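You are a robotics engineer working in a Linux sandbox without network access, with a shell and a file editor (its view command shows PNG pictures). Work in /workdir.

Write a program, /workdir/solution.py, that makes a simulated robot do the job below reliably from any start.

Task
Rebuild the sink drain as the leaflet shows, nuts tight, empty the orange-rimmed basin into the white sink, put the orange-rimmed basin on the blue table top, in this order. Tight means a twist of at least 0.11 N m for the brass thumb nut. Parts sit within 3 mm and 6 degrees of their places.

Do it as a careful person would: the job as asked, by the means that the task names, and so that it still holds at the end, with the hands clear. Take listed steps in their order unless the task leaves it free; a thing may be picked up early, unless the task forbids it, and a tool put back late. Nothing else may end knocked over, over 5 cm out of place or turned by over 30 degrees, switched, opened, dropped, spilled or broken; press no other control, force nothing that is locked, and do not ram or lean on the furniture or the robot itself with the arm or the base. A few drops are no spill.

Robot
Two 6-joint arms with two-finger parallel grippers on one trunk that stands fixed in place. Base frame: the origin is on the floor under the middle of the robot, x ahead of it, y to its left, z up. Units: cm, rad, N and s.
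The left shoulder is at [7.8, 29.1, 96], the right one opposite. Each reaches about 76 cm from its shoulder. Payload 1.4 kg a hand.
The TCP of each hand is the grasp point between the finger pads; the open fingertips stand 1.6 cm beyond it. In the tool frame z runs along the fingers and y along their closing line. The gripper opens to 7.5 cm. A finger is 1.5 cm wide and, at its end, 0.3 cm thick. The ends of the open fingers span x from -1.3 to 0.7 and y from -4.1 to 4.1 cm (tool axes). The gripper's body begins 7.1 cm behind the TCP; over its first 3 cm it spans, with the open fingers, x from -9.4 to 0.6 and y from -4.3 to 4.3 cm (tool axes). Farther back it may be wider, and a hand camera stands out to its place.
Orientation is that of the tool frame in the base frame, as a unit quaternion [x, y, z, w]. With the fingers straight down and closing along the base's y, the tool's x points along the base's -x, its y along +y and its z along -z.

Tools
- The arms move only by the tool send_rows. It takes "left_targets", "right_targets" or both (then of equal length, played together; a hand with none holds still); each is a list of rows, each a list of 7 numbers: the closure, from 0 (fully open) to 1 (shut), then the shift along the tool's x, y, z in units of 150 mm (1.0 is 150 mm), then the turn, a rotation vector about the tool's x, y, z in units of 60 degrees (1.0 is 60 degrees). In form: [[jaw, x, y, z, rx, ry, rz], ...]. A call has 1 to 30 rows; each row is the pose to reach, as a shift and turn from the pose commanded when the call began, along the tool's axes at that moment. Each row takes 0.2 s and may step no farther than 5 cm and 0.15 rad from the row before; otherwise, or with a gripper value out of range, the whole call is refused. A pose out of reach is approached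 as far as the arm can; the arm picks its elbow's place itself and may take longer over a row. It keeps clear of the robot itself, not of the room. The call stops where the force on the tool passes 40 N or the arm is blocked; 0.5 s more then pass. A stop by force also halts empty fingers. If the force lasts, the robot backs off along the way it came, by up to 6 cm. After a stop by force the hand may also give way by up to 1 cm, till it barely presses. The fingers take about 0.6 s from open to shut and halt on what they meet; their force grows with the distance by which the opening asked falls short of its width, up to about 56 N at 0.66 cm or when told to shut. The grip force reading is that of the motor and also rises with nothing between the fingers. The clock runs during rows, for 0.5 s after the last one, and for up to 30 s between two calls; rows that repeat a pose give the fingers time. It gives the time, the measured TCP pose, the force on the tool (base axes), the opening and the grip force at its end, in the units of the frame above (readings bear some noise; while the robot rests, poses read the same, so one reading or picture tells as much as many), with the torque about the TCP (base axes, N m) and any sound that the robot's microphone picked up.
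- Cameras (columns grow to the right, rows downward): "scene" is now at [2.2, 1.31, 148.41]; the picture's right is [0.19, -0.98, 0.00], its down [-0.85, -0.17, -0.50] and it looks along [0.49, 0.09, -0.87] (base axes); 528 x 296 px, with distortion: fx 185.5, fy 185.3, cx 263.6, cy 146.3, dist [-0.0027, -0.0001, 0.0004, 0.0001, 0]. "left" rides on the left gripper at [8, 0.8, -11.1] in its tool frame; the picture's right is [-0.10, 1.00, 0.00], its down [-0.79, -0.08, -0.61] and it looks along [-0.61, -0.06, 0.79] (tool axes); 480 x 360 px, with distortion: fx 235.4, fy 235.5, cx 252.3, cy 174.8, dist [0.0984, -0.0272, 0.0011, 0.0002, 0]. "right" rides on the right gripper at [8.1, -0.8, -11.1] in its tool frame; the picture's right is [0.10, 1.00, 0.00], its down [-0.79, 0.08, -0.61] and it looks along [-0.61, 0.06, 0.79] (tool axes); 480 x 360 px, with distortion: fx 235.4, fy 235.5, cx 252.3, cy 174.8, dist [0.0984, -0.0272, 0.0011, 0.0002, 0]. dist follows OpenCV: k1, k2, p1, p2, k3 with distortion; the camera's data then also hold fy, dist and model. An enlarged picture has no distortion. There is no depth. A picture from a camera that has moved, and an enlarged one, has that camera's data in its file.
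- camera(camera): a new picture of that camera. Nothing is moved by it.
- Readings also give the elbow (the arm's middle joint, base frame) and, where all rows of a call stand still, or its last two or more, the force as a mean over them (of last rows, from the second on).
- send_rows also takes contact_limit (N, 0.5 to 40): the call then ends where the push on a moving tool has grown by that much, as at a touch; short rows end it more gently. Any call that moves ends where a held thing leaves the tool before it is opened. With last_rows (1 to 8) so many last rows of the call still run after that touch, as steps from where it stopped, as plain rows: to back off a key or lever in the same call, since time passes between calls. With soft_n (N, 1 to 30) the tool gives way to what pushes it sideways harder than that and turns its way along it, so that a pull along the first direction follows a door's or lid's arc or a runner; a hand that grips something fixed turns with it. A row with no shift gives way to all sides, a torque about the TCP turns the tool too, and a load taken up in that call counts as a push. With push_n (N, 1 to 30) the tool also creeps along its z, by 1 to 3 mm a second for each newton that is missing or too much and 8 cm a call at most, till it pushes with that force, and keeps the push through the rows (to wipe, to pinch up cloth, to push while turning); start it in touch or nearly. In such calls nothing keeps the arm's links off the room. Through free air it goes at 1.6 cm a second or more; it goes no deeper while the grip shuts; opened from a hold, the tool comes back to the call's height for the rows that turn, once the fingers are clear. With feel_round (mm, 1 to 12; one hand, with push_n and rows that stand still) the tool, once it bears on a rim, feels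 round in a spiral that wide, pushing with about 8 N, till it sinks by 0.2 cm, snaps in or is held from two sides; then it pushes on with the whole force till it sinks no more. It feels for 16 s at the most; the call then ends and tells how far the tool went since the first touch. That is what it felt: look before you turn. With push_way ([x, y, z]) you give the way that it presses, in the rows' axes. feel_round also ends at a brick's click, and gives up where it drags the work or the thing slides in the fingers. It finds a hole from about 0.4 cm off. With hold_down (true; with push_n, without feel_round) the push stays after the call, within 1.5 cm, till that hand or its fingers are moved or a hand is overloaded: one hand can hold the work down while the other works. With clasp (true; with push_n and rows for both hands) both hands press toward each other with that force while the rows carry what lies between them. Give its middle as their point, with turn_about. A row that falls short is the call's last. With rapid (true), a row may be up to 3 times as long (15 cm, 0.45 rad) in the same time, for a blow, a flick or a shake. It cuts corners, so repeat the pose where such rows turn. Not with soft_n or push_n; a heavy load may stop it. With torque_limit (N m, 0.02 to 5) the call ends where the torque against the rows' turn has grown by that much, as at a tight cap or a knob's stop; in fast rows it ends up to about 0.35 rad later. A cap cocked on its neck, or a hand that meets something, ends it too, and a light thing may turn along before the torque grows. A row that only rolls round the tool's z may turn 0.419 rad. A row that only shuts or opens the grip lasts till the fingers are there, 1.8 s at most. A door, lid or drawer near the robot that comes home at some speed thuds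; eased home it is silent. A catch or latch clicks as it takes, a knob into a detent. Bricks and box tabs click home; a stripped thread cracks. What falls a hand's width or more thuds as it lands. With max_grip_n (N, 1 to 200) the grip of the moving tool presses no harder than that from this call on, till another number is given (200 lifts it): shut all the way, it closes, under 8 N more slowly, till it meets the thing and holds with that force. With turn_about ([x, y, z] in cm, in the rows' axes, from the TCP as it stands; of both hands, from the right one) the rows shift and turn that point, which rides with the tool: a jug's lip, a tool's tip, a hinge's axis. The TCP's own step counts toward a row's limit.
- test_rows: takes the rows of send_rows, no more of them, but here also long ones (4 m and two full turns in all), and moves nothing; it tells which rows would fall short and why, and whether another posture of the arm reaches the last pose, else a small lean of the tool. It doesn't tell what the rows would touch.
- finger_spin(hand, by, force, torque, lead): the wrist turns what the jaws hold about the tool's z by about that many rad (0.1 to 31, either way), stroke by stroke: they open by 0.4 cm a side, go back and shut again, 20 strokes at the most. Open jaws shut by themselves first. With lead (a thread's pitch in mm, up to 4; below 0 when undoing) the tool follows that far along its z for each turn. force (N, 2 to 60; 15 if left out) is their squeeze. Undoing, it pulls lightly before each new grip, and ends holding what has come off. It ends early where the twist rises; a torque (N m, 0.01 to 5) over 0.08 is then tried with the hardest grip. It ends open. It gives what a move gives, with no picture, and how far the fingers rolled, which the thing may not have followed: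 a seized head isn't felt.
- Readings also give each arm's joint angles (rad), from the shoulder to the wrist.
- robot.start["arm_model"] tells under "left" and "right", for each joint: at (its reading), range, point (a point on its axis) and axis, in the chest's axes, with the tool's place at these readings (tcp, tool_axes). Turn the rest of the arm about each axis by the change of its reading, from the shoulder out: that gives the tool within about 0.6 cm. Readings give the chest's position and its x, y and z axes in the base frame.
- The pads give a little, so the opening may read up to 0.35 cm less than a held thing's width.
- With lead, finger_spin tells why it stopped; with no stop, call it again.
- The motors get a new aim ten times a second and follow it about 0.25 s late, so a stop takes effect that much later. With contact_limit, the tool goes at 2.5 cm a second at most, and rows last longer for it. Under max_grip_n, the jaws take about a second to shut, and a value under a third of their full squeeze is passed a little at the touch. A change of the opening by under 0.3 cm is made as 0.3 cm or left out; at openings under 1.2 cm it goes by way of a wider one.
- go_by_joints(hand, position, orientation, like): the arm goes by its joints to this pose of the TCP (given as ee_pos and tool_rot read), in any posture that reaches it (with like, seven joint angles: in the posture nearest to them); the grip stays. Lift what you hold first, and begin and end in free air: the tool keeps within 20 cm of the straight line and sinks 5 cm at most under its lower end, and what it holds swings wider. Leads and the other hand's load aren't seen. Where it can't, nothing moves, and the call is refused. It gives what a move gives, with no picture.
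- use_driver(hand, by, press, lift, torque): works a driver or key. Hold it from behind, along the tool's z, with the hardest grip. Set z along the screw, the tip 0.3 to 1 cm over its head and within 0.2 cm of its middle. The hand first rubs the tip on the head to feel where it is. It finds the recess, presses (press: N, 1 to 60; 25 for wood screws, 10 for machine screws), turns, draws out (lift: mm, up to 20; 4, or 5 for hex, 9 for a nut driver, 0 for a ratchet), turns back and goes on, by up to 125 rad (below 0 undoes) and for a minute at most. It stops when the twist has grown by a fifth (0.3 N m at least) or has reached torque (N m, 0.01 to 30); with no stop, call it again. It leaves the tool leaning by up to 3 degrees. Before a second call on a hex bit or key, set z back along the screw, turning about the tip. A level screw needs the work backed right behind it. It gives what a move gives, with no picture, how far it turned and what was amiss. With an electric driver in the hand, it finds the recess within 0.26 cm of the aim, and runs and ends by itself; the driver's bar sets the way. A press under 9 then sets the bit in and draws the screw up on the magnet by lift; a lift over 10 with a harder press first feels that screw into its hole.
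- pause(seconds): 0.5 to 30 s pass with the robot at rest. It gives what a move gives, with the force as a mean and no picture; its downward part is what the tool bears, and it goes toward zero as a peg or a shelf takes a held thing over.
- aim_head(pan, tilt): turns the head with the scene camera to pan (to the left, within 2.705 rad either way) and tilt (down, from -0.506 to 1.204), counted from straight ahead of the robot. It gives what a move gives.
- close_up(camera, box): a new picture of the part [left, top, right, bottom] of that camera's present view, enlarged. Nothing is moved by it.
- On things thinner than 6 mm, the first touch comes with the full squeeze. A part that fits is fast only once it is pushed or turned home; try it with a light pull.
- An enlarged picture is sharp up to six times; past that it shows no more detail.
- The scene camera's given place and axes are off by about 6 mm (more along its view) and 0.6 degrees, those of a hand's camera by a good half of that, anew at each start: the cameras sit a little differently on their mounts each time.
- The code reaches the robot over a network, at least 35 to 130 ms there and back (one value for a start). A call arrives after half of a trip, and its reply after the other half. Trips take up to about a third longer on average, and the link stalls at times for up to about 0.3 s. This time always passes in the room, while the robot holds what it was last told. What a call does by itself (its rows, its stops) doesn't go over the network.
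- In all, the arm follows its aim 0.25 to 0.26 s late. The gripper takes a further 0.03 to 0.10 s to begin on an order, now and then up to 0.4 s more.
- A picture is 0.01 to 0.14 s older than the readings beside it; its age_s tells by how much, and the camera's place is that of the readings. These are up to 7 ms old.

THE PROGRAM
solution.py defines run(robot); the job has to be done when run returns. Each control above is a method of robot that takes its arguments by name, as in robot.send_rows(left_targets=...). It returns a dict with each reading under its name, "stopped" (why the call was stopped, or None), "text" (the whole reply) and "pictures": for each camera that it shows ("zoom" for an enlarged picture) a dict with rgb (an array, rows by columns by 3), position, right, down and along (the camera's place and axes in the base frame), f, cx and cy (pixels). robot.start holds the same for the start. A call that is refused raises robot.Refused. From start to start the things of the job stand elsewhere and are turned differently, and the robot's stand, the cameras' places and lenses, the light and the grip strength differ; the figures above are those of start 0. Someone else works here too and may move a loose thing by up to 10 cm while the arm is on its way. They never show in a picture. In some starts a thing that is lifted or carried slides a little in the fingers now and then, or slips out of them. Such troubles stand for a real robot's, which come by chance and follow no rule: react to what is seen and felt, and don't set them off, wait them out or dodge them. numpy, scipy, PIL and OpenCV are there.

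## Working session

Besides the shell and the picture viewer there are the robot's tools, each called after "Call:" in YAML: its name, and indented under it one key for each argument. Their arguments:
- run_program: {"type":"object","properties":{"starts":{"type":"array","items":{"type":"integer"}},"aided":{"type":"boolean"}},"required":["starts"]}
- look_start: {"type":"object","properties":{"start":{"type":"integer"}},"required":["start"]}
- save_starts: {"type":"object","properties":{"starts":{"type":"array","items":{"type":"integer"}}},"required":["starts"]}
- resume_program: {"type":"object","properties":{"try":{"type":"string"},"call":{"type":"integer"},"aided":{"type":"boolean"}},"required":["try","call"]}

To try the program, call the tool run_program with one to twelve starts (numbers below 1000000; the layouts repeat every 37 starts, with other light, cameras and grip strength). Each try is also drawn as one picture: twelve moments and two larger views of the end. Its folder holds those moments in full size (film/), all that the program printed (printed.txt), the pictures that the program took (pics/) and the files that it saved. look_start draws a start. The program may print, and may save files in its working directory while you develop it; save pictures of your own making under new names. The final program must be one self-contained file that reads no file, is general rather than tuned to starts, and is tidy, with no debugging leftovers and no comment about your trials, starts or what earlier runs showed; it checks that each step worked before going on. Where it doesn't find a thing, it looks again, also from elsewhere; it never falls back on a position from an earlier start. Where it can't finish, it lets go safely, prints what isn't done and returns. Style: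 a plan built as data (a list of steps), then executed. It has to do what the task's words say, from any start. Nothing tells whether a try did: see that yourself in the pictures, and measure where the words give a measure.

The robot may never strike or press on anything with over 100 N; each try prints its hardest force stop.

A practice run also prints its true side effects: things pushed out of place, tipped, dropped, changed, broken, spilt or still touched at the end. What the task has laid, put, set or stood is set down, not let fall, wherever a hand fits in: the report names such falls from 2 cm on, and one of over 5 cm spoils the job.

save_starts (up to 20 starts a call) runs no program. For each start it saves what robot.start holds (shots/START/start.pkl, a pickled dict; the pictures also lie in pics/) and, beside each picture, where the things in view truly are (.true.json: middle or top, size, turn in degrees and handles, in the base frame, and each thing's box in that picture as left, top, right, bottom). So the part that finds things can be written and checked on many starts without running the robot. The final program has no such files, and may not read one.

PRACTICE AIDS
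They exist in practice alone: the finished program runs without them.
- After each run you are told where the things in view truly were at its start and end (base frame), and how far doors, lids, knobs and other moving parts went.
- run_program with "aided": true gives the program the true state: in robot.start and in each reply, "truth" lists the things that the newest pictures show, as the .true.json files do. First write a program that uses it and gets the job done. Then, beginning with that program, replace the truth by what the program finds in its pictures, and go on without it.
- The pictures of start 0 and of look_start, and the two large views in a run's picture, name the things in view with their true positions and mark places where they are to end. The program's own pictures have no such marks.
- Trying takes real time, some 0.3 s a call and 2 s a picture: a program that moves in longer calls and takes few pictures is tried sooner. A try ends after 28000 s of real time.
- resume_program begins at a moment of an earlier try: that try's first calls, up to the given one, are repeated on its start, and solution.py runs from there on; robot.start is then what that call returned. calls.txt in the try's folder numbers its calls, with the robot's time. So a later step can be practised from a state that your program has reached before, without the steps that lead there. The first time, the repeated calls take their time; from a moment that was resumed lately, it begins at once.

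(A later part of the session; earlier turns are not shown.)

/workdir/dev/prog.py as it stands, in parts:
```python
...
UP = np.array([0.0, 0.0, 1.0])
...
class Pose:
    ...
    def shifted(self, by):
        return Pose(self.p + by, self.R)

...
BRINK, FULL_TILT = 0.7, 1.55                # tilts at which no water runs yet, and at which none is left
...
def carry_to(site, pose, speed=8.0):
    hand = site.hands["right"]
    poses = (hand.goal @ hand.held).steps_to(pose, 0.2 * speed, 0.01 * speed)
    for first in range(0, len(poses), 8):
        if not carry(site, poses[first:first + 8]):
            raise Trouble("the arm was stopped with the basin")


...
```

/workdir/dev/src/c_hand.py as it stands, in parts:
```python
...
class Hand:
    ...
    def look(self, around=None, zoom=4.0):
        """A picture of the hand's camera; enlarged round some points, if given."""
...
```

```bash
cd /workdir/dev; ls; wc -l src/*.py; cat src/f_basin.py
```

```text
a1.py
a2.py
a3.py
a4.py
a5.py
a6.py
a7.py
ana.py
b1.py
b2.py
b3.py
b4.py
b5.py
b6.py
b7.py
b8.py
b9.py
build.sh
c1.py
cm.py
d1.py
d2.py
d3.py
d4.py
d5.py
d6.py
dbg.py
e1.py
e10.py
e11.py
e2.py
e3.py
e4.py
e5.py
e6.py
e7.py
e8.py
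e9.py
f1.py
f2.pkl
f2.py
f3.pkl
f3.py
f4.py
fr.py
kin.py
lib0.py
lib1.py
mk.sh
mont.py
off.py
prog.py
res.py
rz.py
s1.py
s2.py
s3.py
src
src_old1
src_old2
t1.py
t10.py
t11.py
t12.py
t13.py
t2.py
t3.py
t4.py
t5.py
t6.py
t7.py
t8.py
t9.py
vis0.py
vis1.py
wrap.py
  336 src/a_base.py
  398 src/b_vision.py
  240 src/c_hand.py
  237 src/d_site.py
  398 src/e_parts.py
  228 src/f_basin.py
   50 src/g_plan.py
 1887 total


# ------------------------------------------------------------------ the basin

BASIN_SHAPE = np.vstack([circle(BASIN_RADIUS, 10.2, 24), circle(14.5, BASIN_HEIGHT, 24), circle(12.2, 5.0, 24), circle(10.7, 0, 24)])
LIP = np.array([14.0, 0.0, 11.5])
BASIN_WEIGHT, USUAL_WATER = 2.5, 4.2        # N
RIM_DEPTH = 5.8
CARRY_Z = 79.0
POUR_Z = 70.0
BRINK, FULL_TILT = 0.7, 1.55                # tilts at which no water runs yet, and at which none is left
POUR_STEP = 0.08
BEHIND = 2.5

# the grip's angle from the lip, the lip's direction, and how far past the drain the lip is before the tilt begins
POURS = [(grip, direction, ahead) for grip in np.radians([-150, -142, -135, -127])
         for direction in np.radians(np.arange(-97.5, -40, 7.5)) for ahead in (10.0, 4.0)]


def rim_grip(depth=RIM_DEPTH):
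    """The tool's pose astride the rim on the basin's x axis, slanting in under its skirt."""
    along = np.array([-np.sin(0.65), 0.0, -np.cos(0.65)])
    closing = np.array([np.cos(0.65), 0.0, -np.sin(0.65)])
    R = np.c_[np.cross(closing, along), closing, along] @ rot_y(-0.36)
    return Pose(np.array([14.2, 0.0, 10.85]) + depth * along, R) @ Pose(-TIP)


def sags(hand, q, basin, water):
    """How far the joints give under the basin at a pose: for its own weight, and for so much water."""
    points, axes, _ = chain(hand.side, q)
    downhill = -basin.R[2, :2] / max(np.sin(basin.tilt), 1e-6)
    pool = np.r_[downhill * np.interp(basin.tilt, (0, 0.2, 0.4, 1.3), (0, 4.2, 6.1, 10.5)), min(3.3, 0.8 + 3 * basin.tilt)]
    levers = basin([5.5 * UP, pool])[:, None] - hand.errors[6:9] - points
    moments = 0.01 * (levers[..., 0] * axes[:, 1] - levers[..., 1] * axes[:, 0])
    return moments * JOINT_GIVE * [[BASIN_WEIGHT], [water * ramp(basin.tilt, 1.45, 0.95)]]


def basin_margin(site, hand, basin, held):
    """Above 0 where the arm can hold the basin at a pose, and both keep clear of everything."""
    tool = basin @ held.inverse()
    q = hand.joints_for(tool)
    if joint_room(q) < 0:
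        return -1.0
    joints = chain(hand.side, q)[0]
    arm = np.vstack([np.linspace(joints[k], joints[k + 1], 6) for k in (1, 2, 3)])
    shape, body = basin(BASIN_SHAPE), tool(BODY_POINTS)
    command = q - sags(hand, q, basin, USUAL_WATER).sum(0)

    def off_tap(points):
        off = points - site.drain - TAP
        return np.linalg.norm(np.c_[np.minimum(off[:, 0], 0), off[:, 1], off[:, 2] - np.clip(off[:, 2], 0, 5)], axis=1).min()

    def off_other_arm(points):
        return level_distance(points, arm_root(-hand.side)).min() - 6.5

    clear = min(off_tap(shape) - 1.5, off_tap(body) - 1.5, off_tap(arm) - 5.0, site.before_leaflet(shape).min(),
                off_other_arm(shape), off_other_arm(body) - 1.0, off_other_arm(arm) - 5.0,
                (np.abs(shape) - CHEST).max(1).min(), shape[:, 0].min() - 12.0, body_clearance(hand.side, tool),
                body_clearance(hand.side, forward(hand.side, command)),
                body[:, 2].min() - RIM_Z - 1.5, arm[:, 2].min() - RIM_Z - 6.0,
                np.linalg.norm(shape[:, None] - arm, axis=-1).min() - 5.0)
    return min(joint_room(q), joint_room(command), clear / 15)


def tilted(site, pour, tilt):
    """The basin's pose, its x axis through the grip, that sends the stream into the drain."""
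    grip, direction, ahead = pour
    R = rot_z(direction)
    lip = site.drain + R[:, 0] * np.interp(tilt, (0, BRINK, 1.3, FULL_TILT), (ahead, -BEHIND, -BEHIND, -1.0))
    basin = Pose(lip - R @ rot_y(tilt) @ LIP, R @ rot_y(tilt) @ rot_z(grip))
    points = basin(BASIN_SHAPE)
    least = np.maximum(max(POUR_Z, CARRY_Z - 13 * tilt), RIM_Z + 2.5 - 2.0 * np.maximum(0, site.in_sink(points) - 2.0))
    return basin.shifted(UP * (least - points[:, 2]).max())


def between(first, last):
    """Even steps from one pose of the basin to another."""
    return first.steps_to(last, 5.0, 0.25)


def least_margin(site, hand, poses, floor=0.0):
    least, held = 1.0, rim_grip().inverse()
    for pose in poses:
        least = min(least, basin_margin(site, hand, pose, held))
        if least <= floor:
            break
    return least


def plan_pour(site, hand, foot, tabs):
    """Where to grip the basin and how to tilt it, with the widest margins: the grip's direction and the pour."""
    pours = [(least_margin(site, hand, (tilted(site, pour, tilt) for tilt in (FULL_TILT, 0.0, BRINK, 1.27, 0.98, 0.35))), pour)
             for pour in POURS]
    best = (0.0, None)
    for margin, pour in sorted(pours, key=lambda choice: -choice[0]):
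        if margin <= best[0]:
            break
        over_sink = tilted(site, pour, 0.0)
        for yaw in np.arange(-np.pi, np.pi, 0.1):
            place = Pose(foot, rot_z(yaw))
            if abs(wrap(yaw - tabs, np.pi)) > 0.6 and hand.room(place @ rim_grip(-4.0)) > 0.05:
                lifted = place.shifted(UP * (CARRY_Z - TABLE_Z))
                merit = (min(margin, least_margin(site, hand, [place, lifted] + between(lifted, over_sink), best[0]))
                         - 0.01 * abs(wrap(yaw - over_sink.yaw)))
                best = (merit, (yaw, pour)) if merit > best[0] else best
    if best[1] is None:
        raise Trouble("the arm cannot pour from where the basin stands")
    return best[1]


def basin_in(site, view):
    """The foot of the basin that a picture shows on the table, or None."""
    places = grid(site.drain[:2] - (45, 85), site.drain[:2] + (50, 10), TABLE_Z, 0.5)
    foot, score = best_patch(places, patch_scores(view, "basin", places))
    if score < 0.3:
        return None
    found = fit(view, "basin", fit(view, "basin", Pose(foot), 0.8, 0.02).pose, 0.4, 0.02)
    return found.pose.p if found.good() and found.pose.tilt < 0.1 and abs(found.pose.p[2] - TABLE_Z) < 3.5 else None


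def find_basin(site):
    for reach in (0, 15):
        view = site.head_view(site.drain[0] + np.array([-25 - reach, 28 + reach]),
                              site.drain[1] + np.array([-68, -15 + reach]), [TABLE_Z, TABLE_Z + BASIN_HEIGHT])
        foot = basin_in(site, view)
        if foot is not None:
            return np.r_[foot[:2], TABLE_Z]
    raise Trouble("the basin was not found")


def sight_rim(hand, basin, spread, tilt):
    """The basin's pose from the part of its rim that the hand's camera sees; None if it is not there."""
    found = fit(hand.look(), "basin", basin, spread, tilt)
    return found.pose if found.good(0.5, 0.1) else None


def grip_basin(site):
    """Shut the right hand on the basin's rim.  Gives the pour that this grip was chosen for."""
    hand = site.hands["right"]
    foot = find_basin(site)
    hand.ask_gap(5.0)
    site.go_to_see(hand, foot + BASIN_HEIGHT * UP, 0.0, 0.8, 36.0)
    view = hand.look()
    foot = basin_in(site, view)
    if foot is None:
        raise Trouble("the basin is not where it was seen")
    yaw, pour = plan_pour(site, hand, foot, find_tabs(view, foot))
    place = Pose(foot, rot_z(yaw))
    site.travel(hand, place @ rim_grip(-4.0))
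    hand.creep(place @ rim_grip(-3.0))
    seen = sight_rim(hand, place, 0.5, 0.01)
    if seen is None or norm(seen.p - place.p) > 2.5:
        raise Trouble("the basin is not where it was seen")
    place = Pose(seen.p, place.R)
    for depth in (-1.5, 0.5, 2.5, 4.3, RIM_DEPTH):
        miss = hand.creep(place @ rim_grip(depth))
    site.basin, hand.held = place, hand.pose().inverse() @ place
    hand.set_gap(0.0, rows=3, max_grip_n=200)
    if norm(miss) > 0.8 or not 1.5 < hand.gap < 3.4:
        release_basin(site)
        raise Trouble("the fingers missed the basin's rim")
    hand.load, site.rim_gap = "basin", hand.gap
    return pour


def release_basin(site):
    hand = site.hands["right"]
    hand.load = None
    hand.set_gap(5.0, rows=3)
    hand.move(hand.goal.shifted(site.basin.R @ (rim_grip(-4.0).p - rim_grip().p)), 5.0)


def under_load(site, hand, basin, share=1.0):
    """The command with which the arm, bearing a share of the basin's weight, has it at a pose."""
    q = hand.joints_for(basin @ hand.held.inverse())
    if q is None:
        raise Trouble("the basin is out of the arm's reach")
    return forward(hand.side, q - share * sags(hand, q, basin, site.water).sum(0))


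def carry(site, poses, shares=1.0):
    """Take the basin through poses, one in each row."""
    hand = site.hands["right"]
    done = hand.send([under_load(site, hand, *step) for step in zip(poses, np.broadcast_to(shares, len(poses)))])
    if done:
        hand.goal = poses[-1] @ hand.held.inverse()
    else:
        hand.command = hand.aim = under_load(site, hand, hand.goal @ hand.held)
    return done


def carry_to(site, pose, speed=8.0):
    hand = site.hands["right"]
    poses = (hand.goal @ hand.held).steps_to(pose, 0.2 * speed, 0.01 * speed)
    for first in range(0, len(poses), 8):
        if not carry(site, poses[first:first + 8]):
            raise Trouble("the arm was stopped with the basin")


def weigh(site, hand):
    """Tell from how far the joints give how much water the basin holds."""
    q = hand.joints_at(hand.reading())
    own, each_newton = sags(hand, q, hand.pose() @ hand.held, 1.0)
    site.water = max(0.0, float((q - inverse(hand.side, hand.command) - own) @ each_newton / (each_newton @ each_newton)))


def sight_basin_held(site, hand):
    """See with the head's camera whether the basin has swung in the fingers, and take that into account."""
    basin = hand.pose() @ hand.held
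    view = site.enlarged(basin(BASIN_SHAPE) * 1.2 - 0.2 * basin.p)
    found = fit(view, "basin", fit(view, "basin", basin, 1.5, 0.08).pose, 0.6, 0.03)
    if found.good(0.45) and norm(found.pose.axis - basin.axis) > 0.04:
        hand.held = hand.pose().inverse() @ basin.turned(swing(basin.axis, found.pose.axis), hand.pose().p)


def empty_basin(site):
    pass


def put_basin_down(site):
    """Set the basin down where it stood, and check that it stands there."""
    carry_to(site, site.basin.shifted(UP * (CARRY_Z - TABLE_Z)))
    carry_to(site, site.basin.shifted(UP * 0.3), 3.0)
    carry(site, [site.basin] * 5, np.linspace(1.0, 0.0, 5))
    release_basin(site)
    foot = find_basin(site)
    if abs(foot[1] - site.drain[1]) > TABLE_SIDE - 5 or site.in_sink(foot) > -8:
        raise Trouble("the basin does not stand on the table top")
```

```bash
cd /workdir/dev; cat s2.py; cat wrap.py; cat res.py; cat build.sh
```

```text
OPT = {241.7: (2.5, .04), 233.4: (2.5, .08), 232.0: (2.5, .08), 245.3: (2.5, .14), 217.3: (1, .08), 201.1: (4, .08), 199.8: (4, .14), 188.2: (1, .14)}
def truelip(site):
    t = truth(None); b = t['basin']; d = np.array(t['top']['top'][:2] if 'top' in t['top'] else t['top']['centre'][:2]) - (11, 0)
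    ax = (site.hands['right'].pose() @ site.hands['right'].held).axis; u = unit(ax[:2]); th = np.radians(b['tilt'])
    return (np.array(b['centre'][:2]) + u * (14 * np.cos(th) + 5.7 * np.sin(th)) - d).round(1), round(b['centre'][2] - 14 * np.sin(th) + 5.7 * np.cos(th), 1), b['tilt']
def run(robot):
    global BEHIND
    f = robot.start['pictures']['scene']['f']; BEHIND, step = OPT[min(OPT, key=lambda k: abs(k - f))]
    try:
        site = Site(robot); CUR[0] = 'basin'
        find_drain(site); calibrate(site, 'right')
        hand = site.hands['right']
        pour = grip_basin(site); checkpoint('gripped', site)
        carry(site, [site.basin] * 5, np.linspace(0.2, 1.0, 5))
        carry_to(site, site.basin.shifted(UP * 2.5), 3.0); weigh(site, hand)
        carry_to(site, site.basin.shifted(UP * 5), 3.0); weigh(site, hand); sight_basin_held(site, hand)
        if f == 232.0 or abs(f - 232) < .5:
            for h in (7, 9, 11, 5): carry_to(site, site.basin.shifted(UP * h), 3.0); hand.look()
        carry_to(site, tilted(site, pour, 0.0)); sight_basin_held(site, hand)
        carry(site, [tilted(site, pour, t) for t in np.linspace(0, BRINK, 13)[1:]]); sight_basin_held(site, hand); L = [truelip(site)]
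        carry(site, [tilted(site, pour, t) for t in np.r_[np.arange(BRINK + step, FULL_TILT, step), FULL_TILT]]); hand.look(); site.enlarged(drum(site.drain, 20.0, 10.0)); L.append(truelip(site))
        site.link.call('pause', seconds=3.0); site.enlarged(drum(site.drain, 20.0, 10.0)); w = site.water; site.water = 0.0
        carry(site, [tilted(site, pour, t) for t in np.linspace(FULL_TILT, 0, 22)[1:]])
        put_basin_down(site)
        say(BEHIND, step, np.degrees(pour[:2]), pour[2], w, site.rim_gap, *L, loud=True)
    except Exception:
        say(traceback.format_exc()[-900:], loud=True)
    finally: dump()

# ---- logging wrappers
def short(x):
    if isinstance(x, Site): return ''
    if isinstance(x, Hand): return x.name[0].upper()
    if isinstance(x, View): return 'p%s' % x.index
    if isinstance(x, Pose): return 'P%s t%.2f' % (x.p, x.tilt)
    if isinstance(x, float): return '%.2f' % x
    if isinstance(x, (tuple, list)): return '(' + ' '.join(short(v) for v in x[:6]) + ')'
    if callable(x): return 'f'
    return str(x)
CUR = ['']
def tt():
    t = truth(None) if CALLS else {}
    return ' '.join('%s%s y%s t%s' % (n, np.array(t[n]['centre']), t[n]['yaw'], t[n]['tilt']) for n in t if n.rstrip('2') == CUR[0])
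def logged(name, before=False):
    f = globals()[name]
    def g(*a, **k):
        if before: say('>', name, *[short(x) for x in a])
        t = time.process_time(); r = f(*a, **k); t = time.process_time() - t
        say('<', name, *([] if before else [short(x) for x in a]), '=', short(r), '(%.1fs)' % t if t > 1 else '', tt())
        return r
    globals()[name] = g
for _n in 'take lower_in let_go set_aside feel_in grip_basin release_basin'.split(): logged(_n, True)
for _n in 'best_hand sight_part sight_drain is_seated best_stroke plan_pour basin_in find_basin sight_rim find_studs find_holes'.split(): logged(_n)
def _tinit(self, *a):
    Exception.__init__(self, *a); say('TROUBLE', *a, tt())
Trouble.__init__ = _tinit
def method(cls, name, text):
    f = getattr(cls, name)
    def g(self, *a, **k):
        r = f(self, *a, **k); say(name, text(self, r, *a), tt()); return r
    setattr(cls, name, g)
def heldtxt(h): return '' if h.load is None else 'held %s ax%s' % ((h.pose() @ h.held).p, np.degrees((h.pose() @ h.held).axis[:2]).round(1))
method(Hand, 'creep', lambda h, r, *a: '%s tip %s miss %s F %s gap %.2f %s' % (h.name[0], h.pose()(TIP), r, h.force.round(0), h.gap, heldtxt(h)))
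_carry = carry
def carry(site, poses, *a):
    r = _carry(site, poses, *a); h = site.hands['right']; want = poses[-1] @ h.held.inverse()
    say('carry', r, 'n%d miss %s %.3f lag %.1f F %s gap %.2f w %.1f %s' % (len(poses), want.p - h.pose().p, norm(turn_of(want.R @ h.pose().R.T)), norm(h.command.p - h.reading().p), h.force.round(0), h.gap, site.water, heldtxt(h)), tt()); return r
method(Hand, 'set_gap', lambda h, r, *a: '%s %.2f -> %.2f %.0fN' % (h.name[0], a[0], h.gap, h.grip_force))
method(Hand, 'calibrate', lambda h, r, *a: '%s n%d %s %s' % (h.name[0], len(h.sightings), np.degrees(h.errors[:6]).round(1), h.errors[6:9]))
method(Hand, 'find_tips', lambda h, r, *a: '%s %s' % (r, h.tip_in_camera is not None and h.mount(h.tip_in_camera)))
_sbh = sight_basin_held
def sight_basin_held(site, hand):
    old = hand.held; _sbh(site, hand); f = FITS[-1]; say('sight_basin_held sup %.2f seen %.2f at %s ax%s' % (f['support'], f['seen'], f['pose'][1], np.degrees(f['pose'][2][:2, 2]).round(1)), 'CHANGED' if hand.held is not old else '', heldtxt(hand), tt())
method(Site, 'survey', lambda s, r, *a: ' '.join('%s%s' % (k, p[:2].round(1)) for k, p in s.loose))
_sh = sight_held
def sight_held(hand, view):
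    old = hand.held; r = _sh(hand, view); say('sight_held', r, 'p%s moved %s' % (view.index, hand.held.p - old.p), heldtxt(hand), 'yaw %.1f' % np.degrees((hand.pose() @ hand.held).yaw), tt()); return r
_follow = Hand.follow
def follow(self, poses, speed=12.0, rest=0, **o):
    r = _follow(self, poses, speed, rest, **o)
    if 'torque_limit' in o: say('stroke', r, 'heading %.2f gap %.2f grip %.0f T %s F %s z %.2f' % (heading_of(self.pose()), self.gap, self.grip_force, self.link.last[self.name + '_wrist_torque'], self.force.round(0), self.pose()(TIP)[2]), tt())
    return r
Hand.follow = follow
STEPS = None
BY_START = {}
EE = {0: (29.26, 16.11, 101.19), 1: (25.6, 47.2, 101.08), 2: (26.57, 45.55, 101.03), 3: (22.43, 49.99, 101.08), 4: (26.43, 46.28, 101.13), 5: (27.91, 43.58, 100.97), 6: (29.14, 16.3, 101.2), 7: (29.29, 16.16, 101.21), 8: (30.39, 13.89, 101.24), 9: (26.51, 6.74, 101.23), 10: (19.71, 52.44, 101.11), 11: (25.96, 46.25, 100.84), 12: (22.08, 49.94, 101.27), 13: (32.97, 31.69, 101.21), 14: (32.52, 22.45, 101.18), 15: (26.34, 45.67, 100.9), 16: (27.18, 44.62, 101.02), 17: (29.65, 15.38, 101.21), 18: (31.72, 23.6, 101.22), 19: (25.73, 9.0, 101.22)}
STATE_NAME = None
def run(robot):
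    try:
        site = Site(robot) if STATE is None else resumed(robot)
        steps = BY_START.get(min(EE, key=lambda k: norm(np.array(EE[k]) - robot.start['left_ee_pos'])), STEPS) if STATE is None else STEPS
        if isinstance(steps, tuple): steps, opts = steps; globals().update(opts)
        first = 0 if STATE is None else int(STATE_NAME)
        for k, (name, step, arguments) in enumerate(PLAN):
            if k < first or steps is not None and k not in steps: continue
            checkpoint(str(k), site); say('=====', name)
            CUR[0] = arguments[0] if step is put_in else 'nut' if step is tighten else 'basin' if 'basin' in name else ''
            try: step(site, *arguments)
            except Trouble as trouble:
                say('FAILED', name, trouble, loud=True); dump(); give_up(site); return
            dump()
        say('DONE', loud=True)
    except Exception:
        say(traceback.format_exc()[-900:], loud=True)
    finally: dump()
# res.py RUN NAME : append the checkpoint to solution.py and print the resume call
import sys,pickle,glob,zlib,base64,os
a=sys.argv[1].split('.'); d=glob.glob('/workdir/runs/%03d_start%s'%(int(a[0]),a[1] if len(a)>1 else '*'))[0]; C=pickle.load(open(d+'/log.pkl','rb'))['check']
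if len(sys.argv)<3: print({k:c['call'] for k,c in C.items()}); sys.exit()
c=C[sys.argv[2]]
open('/workdir/solution.py','a').write('\nSTATE = %r\nSTATE_NAME = %r\n'%(base64.b64encode(zlib.compress(pickle.dumps(c))).decode(),sys.argv[2])); print('resume',os.path.basename(d),'call',c['call'])
#!/bin/bash
# build.sh [extra files]: src/*.py + extras -> solution.py ; src only -> dev/prog.py (importable)
cd /workdir/dev; cat src/*.py > prog.py; cat prog.py "$@" > /workdir/solution.py; python3 -m py_compile /workdir/solution.py
```

```bash
cd /workdir/dev; cat src/c_hand.py; cat dbg.py
```

```text
# ------------------------------------------------------------------ an arm with its hand and camera

class Hand:
    """Moves one arm in true coordinates, and learns how these differ from its readings."""

    # joint zeros, shift of the whole arm, give under weight, camera's shift and turn
    SPREAD = np.r_[0.03, 0.03, 0.03, 0.06, 0.06, 0.08, [2.0] * 3, 0.002, 0.003, 0.01, 0.01, [0.4] * 3, [0.006] * 3]

    def __init__(self, link, name):
        self.link, self.name, self.side = link, name, SIDE[name]
        self.errors = np.zeros(len(self.SPREAD))
        self.mount = self.reading().inverse() @ View(link.first["pictures"][name]).read
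        self.white = None
        self.sightings = []
        self.tip_in_camera = None
        self.closure = float(np.clip(1 - self.gap / FULL_GAP, 0, 1))
        self.load = self.held = None            # what it holds, and that thing's pose in the tool frame
        self.command = self.aim = self.reading()
        self.goal = self.pose()
        self.lag = np.zeros(3)                  # added to the commanded place, to make up for friction

    # ---- readings and the model

    def reading(self):
        last = self.link.last
        return Pose(last[self.name + "_ee_pos"], Rotation.from_quat(last[self.name + "_tool_rot"]).as_matrix())

    @property
    def gap(self):
        return float(self.link.last[self.name + "_finger_gap"])

    @property
    def grip_force(self):
        return float(self.link.last[self.name + "_grasp_force"])

    @property
    def force(self):
        return np.array(self.link.last[self.name + "_force"], float)

    def joints(self):
        return np.delete(np.array(self.link.last[self.name + "_joint angles"], float), 2)

    def joints_at(self, reading):
        """Joint angles for a pose near the present one, also where the elbow is nearly straight."""
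        q = self.joints()
        for _ in range(4):
            points, axes, pose = chain(self.side, q)
            jacobian = np.vstack([np.cross(axes, pose.p - points).T, 20 * axes.T])
            miss = np.r_[reading.p - pose.p, 20 * turn_of(reading.R @ pose.R.T)]
            q = q + np.linalg.solve(jacobian.T @ jacobian + 0.01 * np.eye(6), jacobian.T @ miss)
        return q

    def joint_errors(self, moments, errors):
        return errors[:6] + np.r_[0, errors[9:13] * moments[1:5], 0]

    def true_pose(self, q, errors=None, moments=None):
        errors = self.errors if errors is None else errors
        moments = weight_moments(self.side, q) if moments is None else moments
        return forward(self.side, q + self.joint_errors(moments, errors)).shifted(errors[6:9])

    def true_mount(self, errors=None):
        errors = self.errors if errors is None else errors
        return Pose(self.mount.p + errors[13:16], turn(errors[16:19]) @ self.mount.R)

    def pose(self):
        return self.true_pose(self.joints_at(self.reading()))

    def joints_for(self, pose):
        q = inverse(self.side, pose.shifted(-self.errors[6:9]))
        return None if q is None else q - self.joint_errors(weight_moments(self.side, q), self.errors)

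    def room(self, pose):
        """Above 0 where the arm can take the pose; about 0.3 is ample."""
        q = self.joints_for(pose)
        room = joint_room(q)
        if room < -0.1 or level_distance(pose.p, arm_root(self.side)) > 38:
            return room
        return min(room, (body_clearance(self.side, forward(self.side, q)) - 0.5) / 10)

    def bearing(self, point):
        """The heading from the arm's root to a point."""
        return float(np.arctan2(point[1] - 30.0 * self.side, point[0] - 6.0))

    # ---- pictures and calibration

    def look(self, around=None, zoom=4.0):
        """A picture of the hand's camera; enlarged round some points, if given."""
        if around is None:
            view = View(self.link.picture(self.name), self.white)
        else:
            whole = View(self.link.first["pictures"][self.name])
            whole.camera = self.pose() @ self.true_mount()
            view = View(self.link.picture(self.name, whole.box_round(around, zoom)), self.white)
        view.joints = self.joints_at(view.read @ self.mount.inverse())
        view.solids = hand_solids(round(self.gap, 1))
        self.place(view)
        return view

    def place(self, view):
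        view.tool = self.true_pose(view.joints)
        view.camera = view.tool @ self.true_mount()

    def find_tips(self):
        """Measure where the fingers' ends are for the camera, from two openings.  True if these agree."""
        seen = []
        for gap in (2.0, FULL_GAP):
            self.set_gap(gap, rows=3)
            view = self.look(self.pose()([[0.7, y, z] for y in (-4.8, 4.8) for z in (3.5, -1.0)]))
            for which in (-1, 1):
                end = finger_corner(view, which, self.gap)
                if end is None:
                    return False
                seen.append((which, self.gap, (end - view.middle) / view.focal))

        def misses(x):
            ends = np.array([x[:3] + self.mount.R.T @ [0.7, which * (gap / 2 + x[3]), 0.0]
                             for which, gap, _ in seen])
            slant = np.array([[0, which * gap / 2 * x[4]] for which, gap, _ in seen])
            return np.r_[(ends[:, :2] + slant - ends[:, 2:] * [ray for *_, ray in seen]).ravel(), (x[3] - 0.3) * 0.1]

        found = least_squares(misses, np.r_[self.mount.inverse()(TIP), 0.3, 0.0])
        if np.abs(found.fun).max() > 0.04 or norm(self.mount(found.x[:3]) - TIP) > 1.6:
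            return False
        self.tip_in_camera = found.x[:3]
        return True

    def note(self, view, drain, studs):
        """Keep a sighting of the drain, with the direction of its studs if they were seen."""
        unmodelled = np.diag([0.12, 0.12, 0.12, 0.006, 0.006]) ** 2
        covariance = np.linalg.inv(drain.weight / 4 + np.diag([1e-3, 1e-3, 1e-3, 1.0, 1.0])) + unmodelled
        whiten = np.diag([0.0] * 5 + [0.0 if studs is None else 100.0])
        whiten[:5, :5] = np.linalg.inv(np.linalg.cholesky(covariance))
        seen = view.camera.inverse() @ drain.pose.with_yaw(0.0 if studs is None else studs - np.pi / 2)
        self.sightings.append((view.joints, weight_moments(self.side, view.joints), seen, whiten))

    def calibrate(self, drain):
        """Fit the arm's errors to all sightings so far."""
        home = inverse(self.side, Pose([35.0, 15.0 * self.side, 85.0], FINGERS_DOWN))
        home_moments, home_place = weight_moments(self.side, home), forward(self.side, home).p

        def misses(x):
            errors = x * self.SPREAD
            mount = self.true_mount(errors)
            out = [x, (self.true_pose(home, errors, home_moments).p - home_place) / [1.6, 1.6, 0.6]]
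            if self.tip_in_camera is not None:
                out.append((mount(self.tip_in_camera) - TIP) / 0.01)
            for q, moments, seen, whiten in self.sightings:
                thing = self.true_pose(q, errors, moments) @ mount @ seen
                out.append(whiten @ np.r_[thing.p - drain, -thing.axis[1], thing.axis[0], thing.yaw])
            return np.concatenate(out)

        self.errors = least_squares(misses, self.errors / self.SPREAD, loss="soft_l1", f_scale=2.0,
                                    max_nfev=15).x * self.SPREAD
        self.goal = self.pose()

    # ---- moving

    def send(self, readings, **options):
        """Send poses, given as they should read, to the arm.  True if none was cut short."""
        commands = [self.command]
        for self.aim in readings:
            commands += commands[-1].steps_to(self.aim.shifted(self.lag), 4.8, 0.145)
        for first in range(1, len(commands), 30):
            steps = [self.command.inverse() @ command for command in commands[first:first + 30]]
            rows = [[self.closure] + np.r_[step.p / 15, turn_of(step.R) * 3 / np.pi].tolist() for step in steps]
            reply = self.link.call("send_rows", **{self.name + "_targets": rows}, **options)
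            if reply["stopped"] or "out of reach" in reply["text"]:
                self.command = self.aim = self.reading()
                self.goal, self.lag = self.pose(), np.zeros(3)
                return False
            self.command = commands[first + len(steps) - 1]
        return True

    def reading_for(self, pose):
        q = self.joints_for(pose)
        if q is None:
            raise Trouble("a pose is out of the %s arm's reach" % self.name)
        return forward(self.side, q)

    def follow(self, poses, speed=12.0, rest=0, **options):
        """Go through true poses on straight lines, at speed cm/s."""
        readings = [self.aim]
        for pose in poses:
            readings += readings[-1].steps_to(self.reading_for(pose), 0.2 * speed, min(0.13, 0.015 * speed))
        self.goal = poses[-1]
        return self.send(readings[1:] + readings[-1:] * rest, **options)

    def move(self, pose, speed=12.0, rest=0, **options):
        return self.follow([pose], speed, rest, **options)

    def way_to(self, pose):
        """The poses that the hand passes when all joints turn evenly to a pose."""
        start, end = self.joints_at(self.aim), self.joints_for(pose)
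        if joint_room(end) < -0.05:
            raise Trouble("a pose is out of the %s arm's reach" % self.name)
        count = int(max(np.abs(end - start).max() / 0.08, norm(pose.p - self.goal.p) / 2.5)) + 1
        return [self.true_pose(start + (end - start) * k / count) for k in range(1, count)] + [pose]

    def creep(self, pose, point=TIP, gain=(0.5, 0.5, 0.5)):
        """A short step to a pose; what a point of the hand then falls short goes into the next command."""
        if not self.move(pose, 2.5):
            raise Trouble("the %s hand was stopped" % self.name)
        miss = pose(point) - self.pose()(point)
        self.lag += np.clip(miss, -0.6, 0.6) * gain
        return miss

    def ask_gap(self, gap):
        """Give the fingers a new opening with the next move."""
        self.closure = float(np.clip(1 - gap / FULL_GAP, 0, 1))

    def set_gap(self, gap, rows=2, **options):
        self.ask_gap(gap)
        return self.send([self.aim] * rows, **options)

    def holds(self):
        """Whether something keeps the fingers from the opening that was asked for."""
        return self.load is not None and abs(self.gap - FULL_GAP * (1 - self.closure)) > 0.17


class Link:
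    """The robot, with its latest readings."""

    def __init__(self, robot):
        self.robot, self.first, self.last = robot, robot.start, robot.start

    def call(self, control, **arguments):
        try:
            reply = getattr(self.robot, control)(**arguments)
        except self.robot.Refused as refusal:
            raise Trouble("%s was refused: %s" % (control, refusal)) from None
        if "left_ee_pos" in reply:
            self.last = reply
        return reply

    def picture(self, camera, box=None):
        if box is None:
            return self.call("camera", camera=camera)["pictures"][camera]
        return self.call("close_up", camera=camera, box=box)["pictures"]["zoom"]


# ================= development wrapper (not part of the final program)
import pickle, time, traceback, copy
np.set_printoptions(precision=2, suppress=True, linewidth=220)
CALLS, FITS, NPIC, CHECK = [], [], [3], {}
_call = Link.call
def call(self, control, **a):
    r = _call(self, control, **a)
    for p in r.get('pictures', {}).values():
        p['index'] = NPIC[0]; NPIC[0] += 1
    extra = [l for l in r['text'].split('\n') if not l.startswith(('left_', 'right_', 'chest', 'head', 'clock')) and 'joints allow' not in l and not (l.startswith('stops so far') and ';' not in l)] if 'left_ee_pos' in r else []
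    CALLS.append((control, a, {k: v for k, v in r.items() if k not in ('pictures',)}))
    if extra: say('  >>', control, '; '.join(extra)[:260])
    return r
Link.call = call
def clock(): return next((c[2]['clock'] for c in CALLS[::-1] if 'clock' in c[2]), 0)
LINES = []
def say(*a, loud=False):
    line = '[%d %.0fs p%d] ' % (len(CALLS), clock(), NPIC[0] - 1) + ' '.join(str(x) if not isinstance(x, float) else '%.2f' % x for x in a)
    LINES.append(line)
    if loud or LOUD: print(line)
LOUD = False
_vinit = View.__init__
def vinit(self, picture, white=None):
    _vinit(self, picture, white); self.index = picture.get('index')
View.__init__ = vinit
_bal = View.balance
def bal(self, white): _bal(self, white); self.white = white
View.balance = bal
def pack(x):
    if isinstance(x, Pose): return ('Pose', x.p, x.R)
    return x
def meta(view): return {k: pack(v) for k, v in view.__dict__.items() if k not in ('raw', 'image')}
_fit = fit
def fit(view, kind, guess, spread, tilt=0.02, mask=None, rims=None):
    f = _fit(view, kind, guess, spread, tilt, mask)
    FITS.append(dict(view=meta(view), kind=kind, guess=pack(guess), spread=spread, tilt=tilt, rims=rims and [tuple(r.__dict__.values()) for r in rims], pose=pack(f.pose), support=f.support, seen=f.seen, error=f.error, call=len(CALLS)))
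    LINES.append('      fit#%d p%s %s at %s d %s tilt %s sup %.2f seen %.2f err %.2f' % (len(FITS) - 1, view.index, kind, f.pose.p, f.pose.p - guess.p, np.degrees(f.pose.axis[:2]).round(1), f.support, f.seen, f.error))
    return f
def truth(link):
    T = {}
    for t in CALLS[-1][2].get('truth', []) if CALLS else link.first.get('truth', []):
        n = t['name'].split()[-1]
        T[n + '2' if n in T else n] = t
    return T
def tr(link, n):
    t = truth(link).get(n)
    return None if t is None else (t['centre'], t['yaw'], t['tilt'])
def dump():
    pickle.dump(dict(calls=CALLS, fits=FITS, check=CHECK, npic=NPIC[0]), open('log.pkl', 'wb'))
    open('lines.txt', 'w').write('\n'.join(LINES) + '\n')
import base64, zlib
def freeze(x, memo):
    if isinstance(x, Link): return ('@link',)
    if type(x).__module__ == Pose.__module__ and not isinstance(x, type):
        if id(x) in memo: return ('@ref', id(x))
        memo[id(x)] = x
        return ('@obj', id(x), type(x).__name__, {k: freeze(v, memo) for k, v in x.__dict__.items()})
    if isinstance(x, dict): return {k: freeze(v, memo) for k, v in x.items()}
    if isinstance(x, list): return [freeze(v, memo) for v in x]
    if isinstance(x, tuple): return ('@tuple', [freeze(v, memo) for v in x])
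    return x
def thaw(x, link, memo):
    if isinstance(x, tuple):
        if x[0] == '@link': return link
        if x[0] == '@ref': return memo[x[1]]
        if x[0] == '@tuple': return tuple(thaw(v, link, memo) for v in x[1])
        o = memo[x[1]] = object.__new__(globals()[x[2]]); o.__dict__.update({k: thaw(v, link, memo) for k, v in x[3].items()}); return o
    if isinstance(x, dict): return {k: thaw(v, link, memo) for k, v in x.items()}
    if isinstance(x, list): return [thaw(v, link, memo) for v in x]
    return x
BASE = [0]
def checkpoint(name, site):
    CHECK[name] = dict(call=BASE[0] + len(CALLS), site=freeze(site, {}), last={k: v for k, v in site.link.last.items() if k not in ('pictures', 'text')},
                       first={'pictures': {c: dict(p, rgb=np.zeros(p['rgb'].shape, np.uint8)) for c, p in site.link.first['pictures'].items()}})
    say('CHECK', name, 'call', BASE[0] + len(CALLS))
STATE = None
def resumed(robot):
    c = pickle.loads(zlib.decompress(base64.b64decode(STATE))); link = Link(robot); link.first = dict(c['first'], truth=robot.start.get('truth', []))
    link.last = robot.start if 'left_ee_pos' in robot.start else c['last']; BASE[0] = c['call']
    return thaw(c['site'], link, {})
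```

```bash
cd /workdir/dev; python3 - <<'E'
s=open('s2.py').read()
s=s.replace(s.split('\n')[0],"OPT = {241.7: (2.5, .10), 233.4: (2.5, .14), 232.0: (2.5, 110), 245.3: (2.5, 170), 217.3: (1, 110), 201.1: (1, 170), 199.8: (3.8, 110), 188.2: (2.5, 70)}\nCAP = ((0, 1, 42, 121, 230, 379, 575, 820), (1.33, 1.3, 1.2, 1.1, 1.0, 0.9, 0.8, 0.7))\ndef profile(step, water):\n    if step < 1: return np.r_[np.arange(0.8, 1.33, step * .2), 1.4, 1.48, FULL_TILT]\n    return np.r_[np.interp(np.arange(water * 102 + 90, 0, -step * .2), *CAP), 1.33, 1.44, FULL_TILT]")
s=s.replace("""        if f == 232.0 or abs(f - 232) < .5:
            for h in (7, 9, 11, 5): carry_to(site, site.basin.shifted(UP * h), 3.0); hand.look()
""","")
s=s.replace("np.r_[np.arange(BRINK + step, FULL_TILT, step), FULL_TILT]","profile(step, site.water)")
open('s2.py','w').write(s)
E
./build.sh dbg.py wrap.py s2.py
```

```text
(no output)
```

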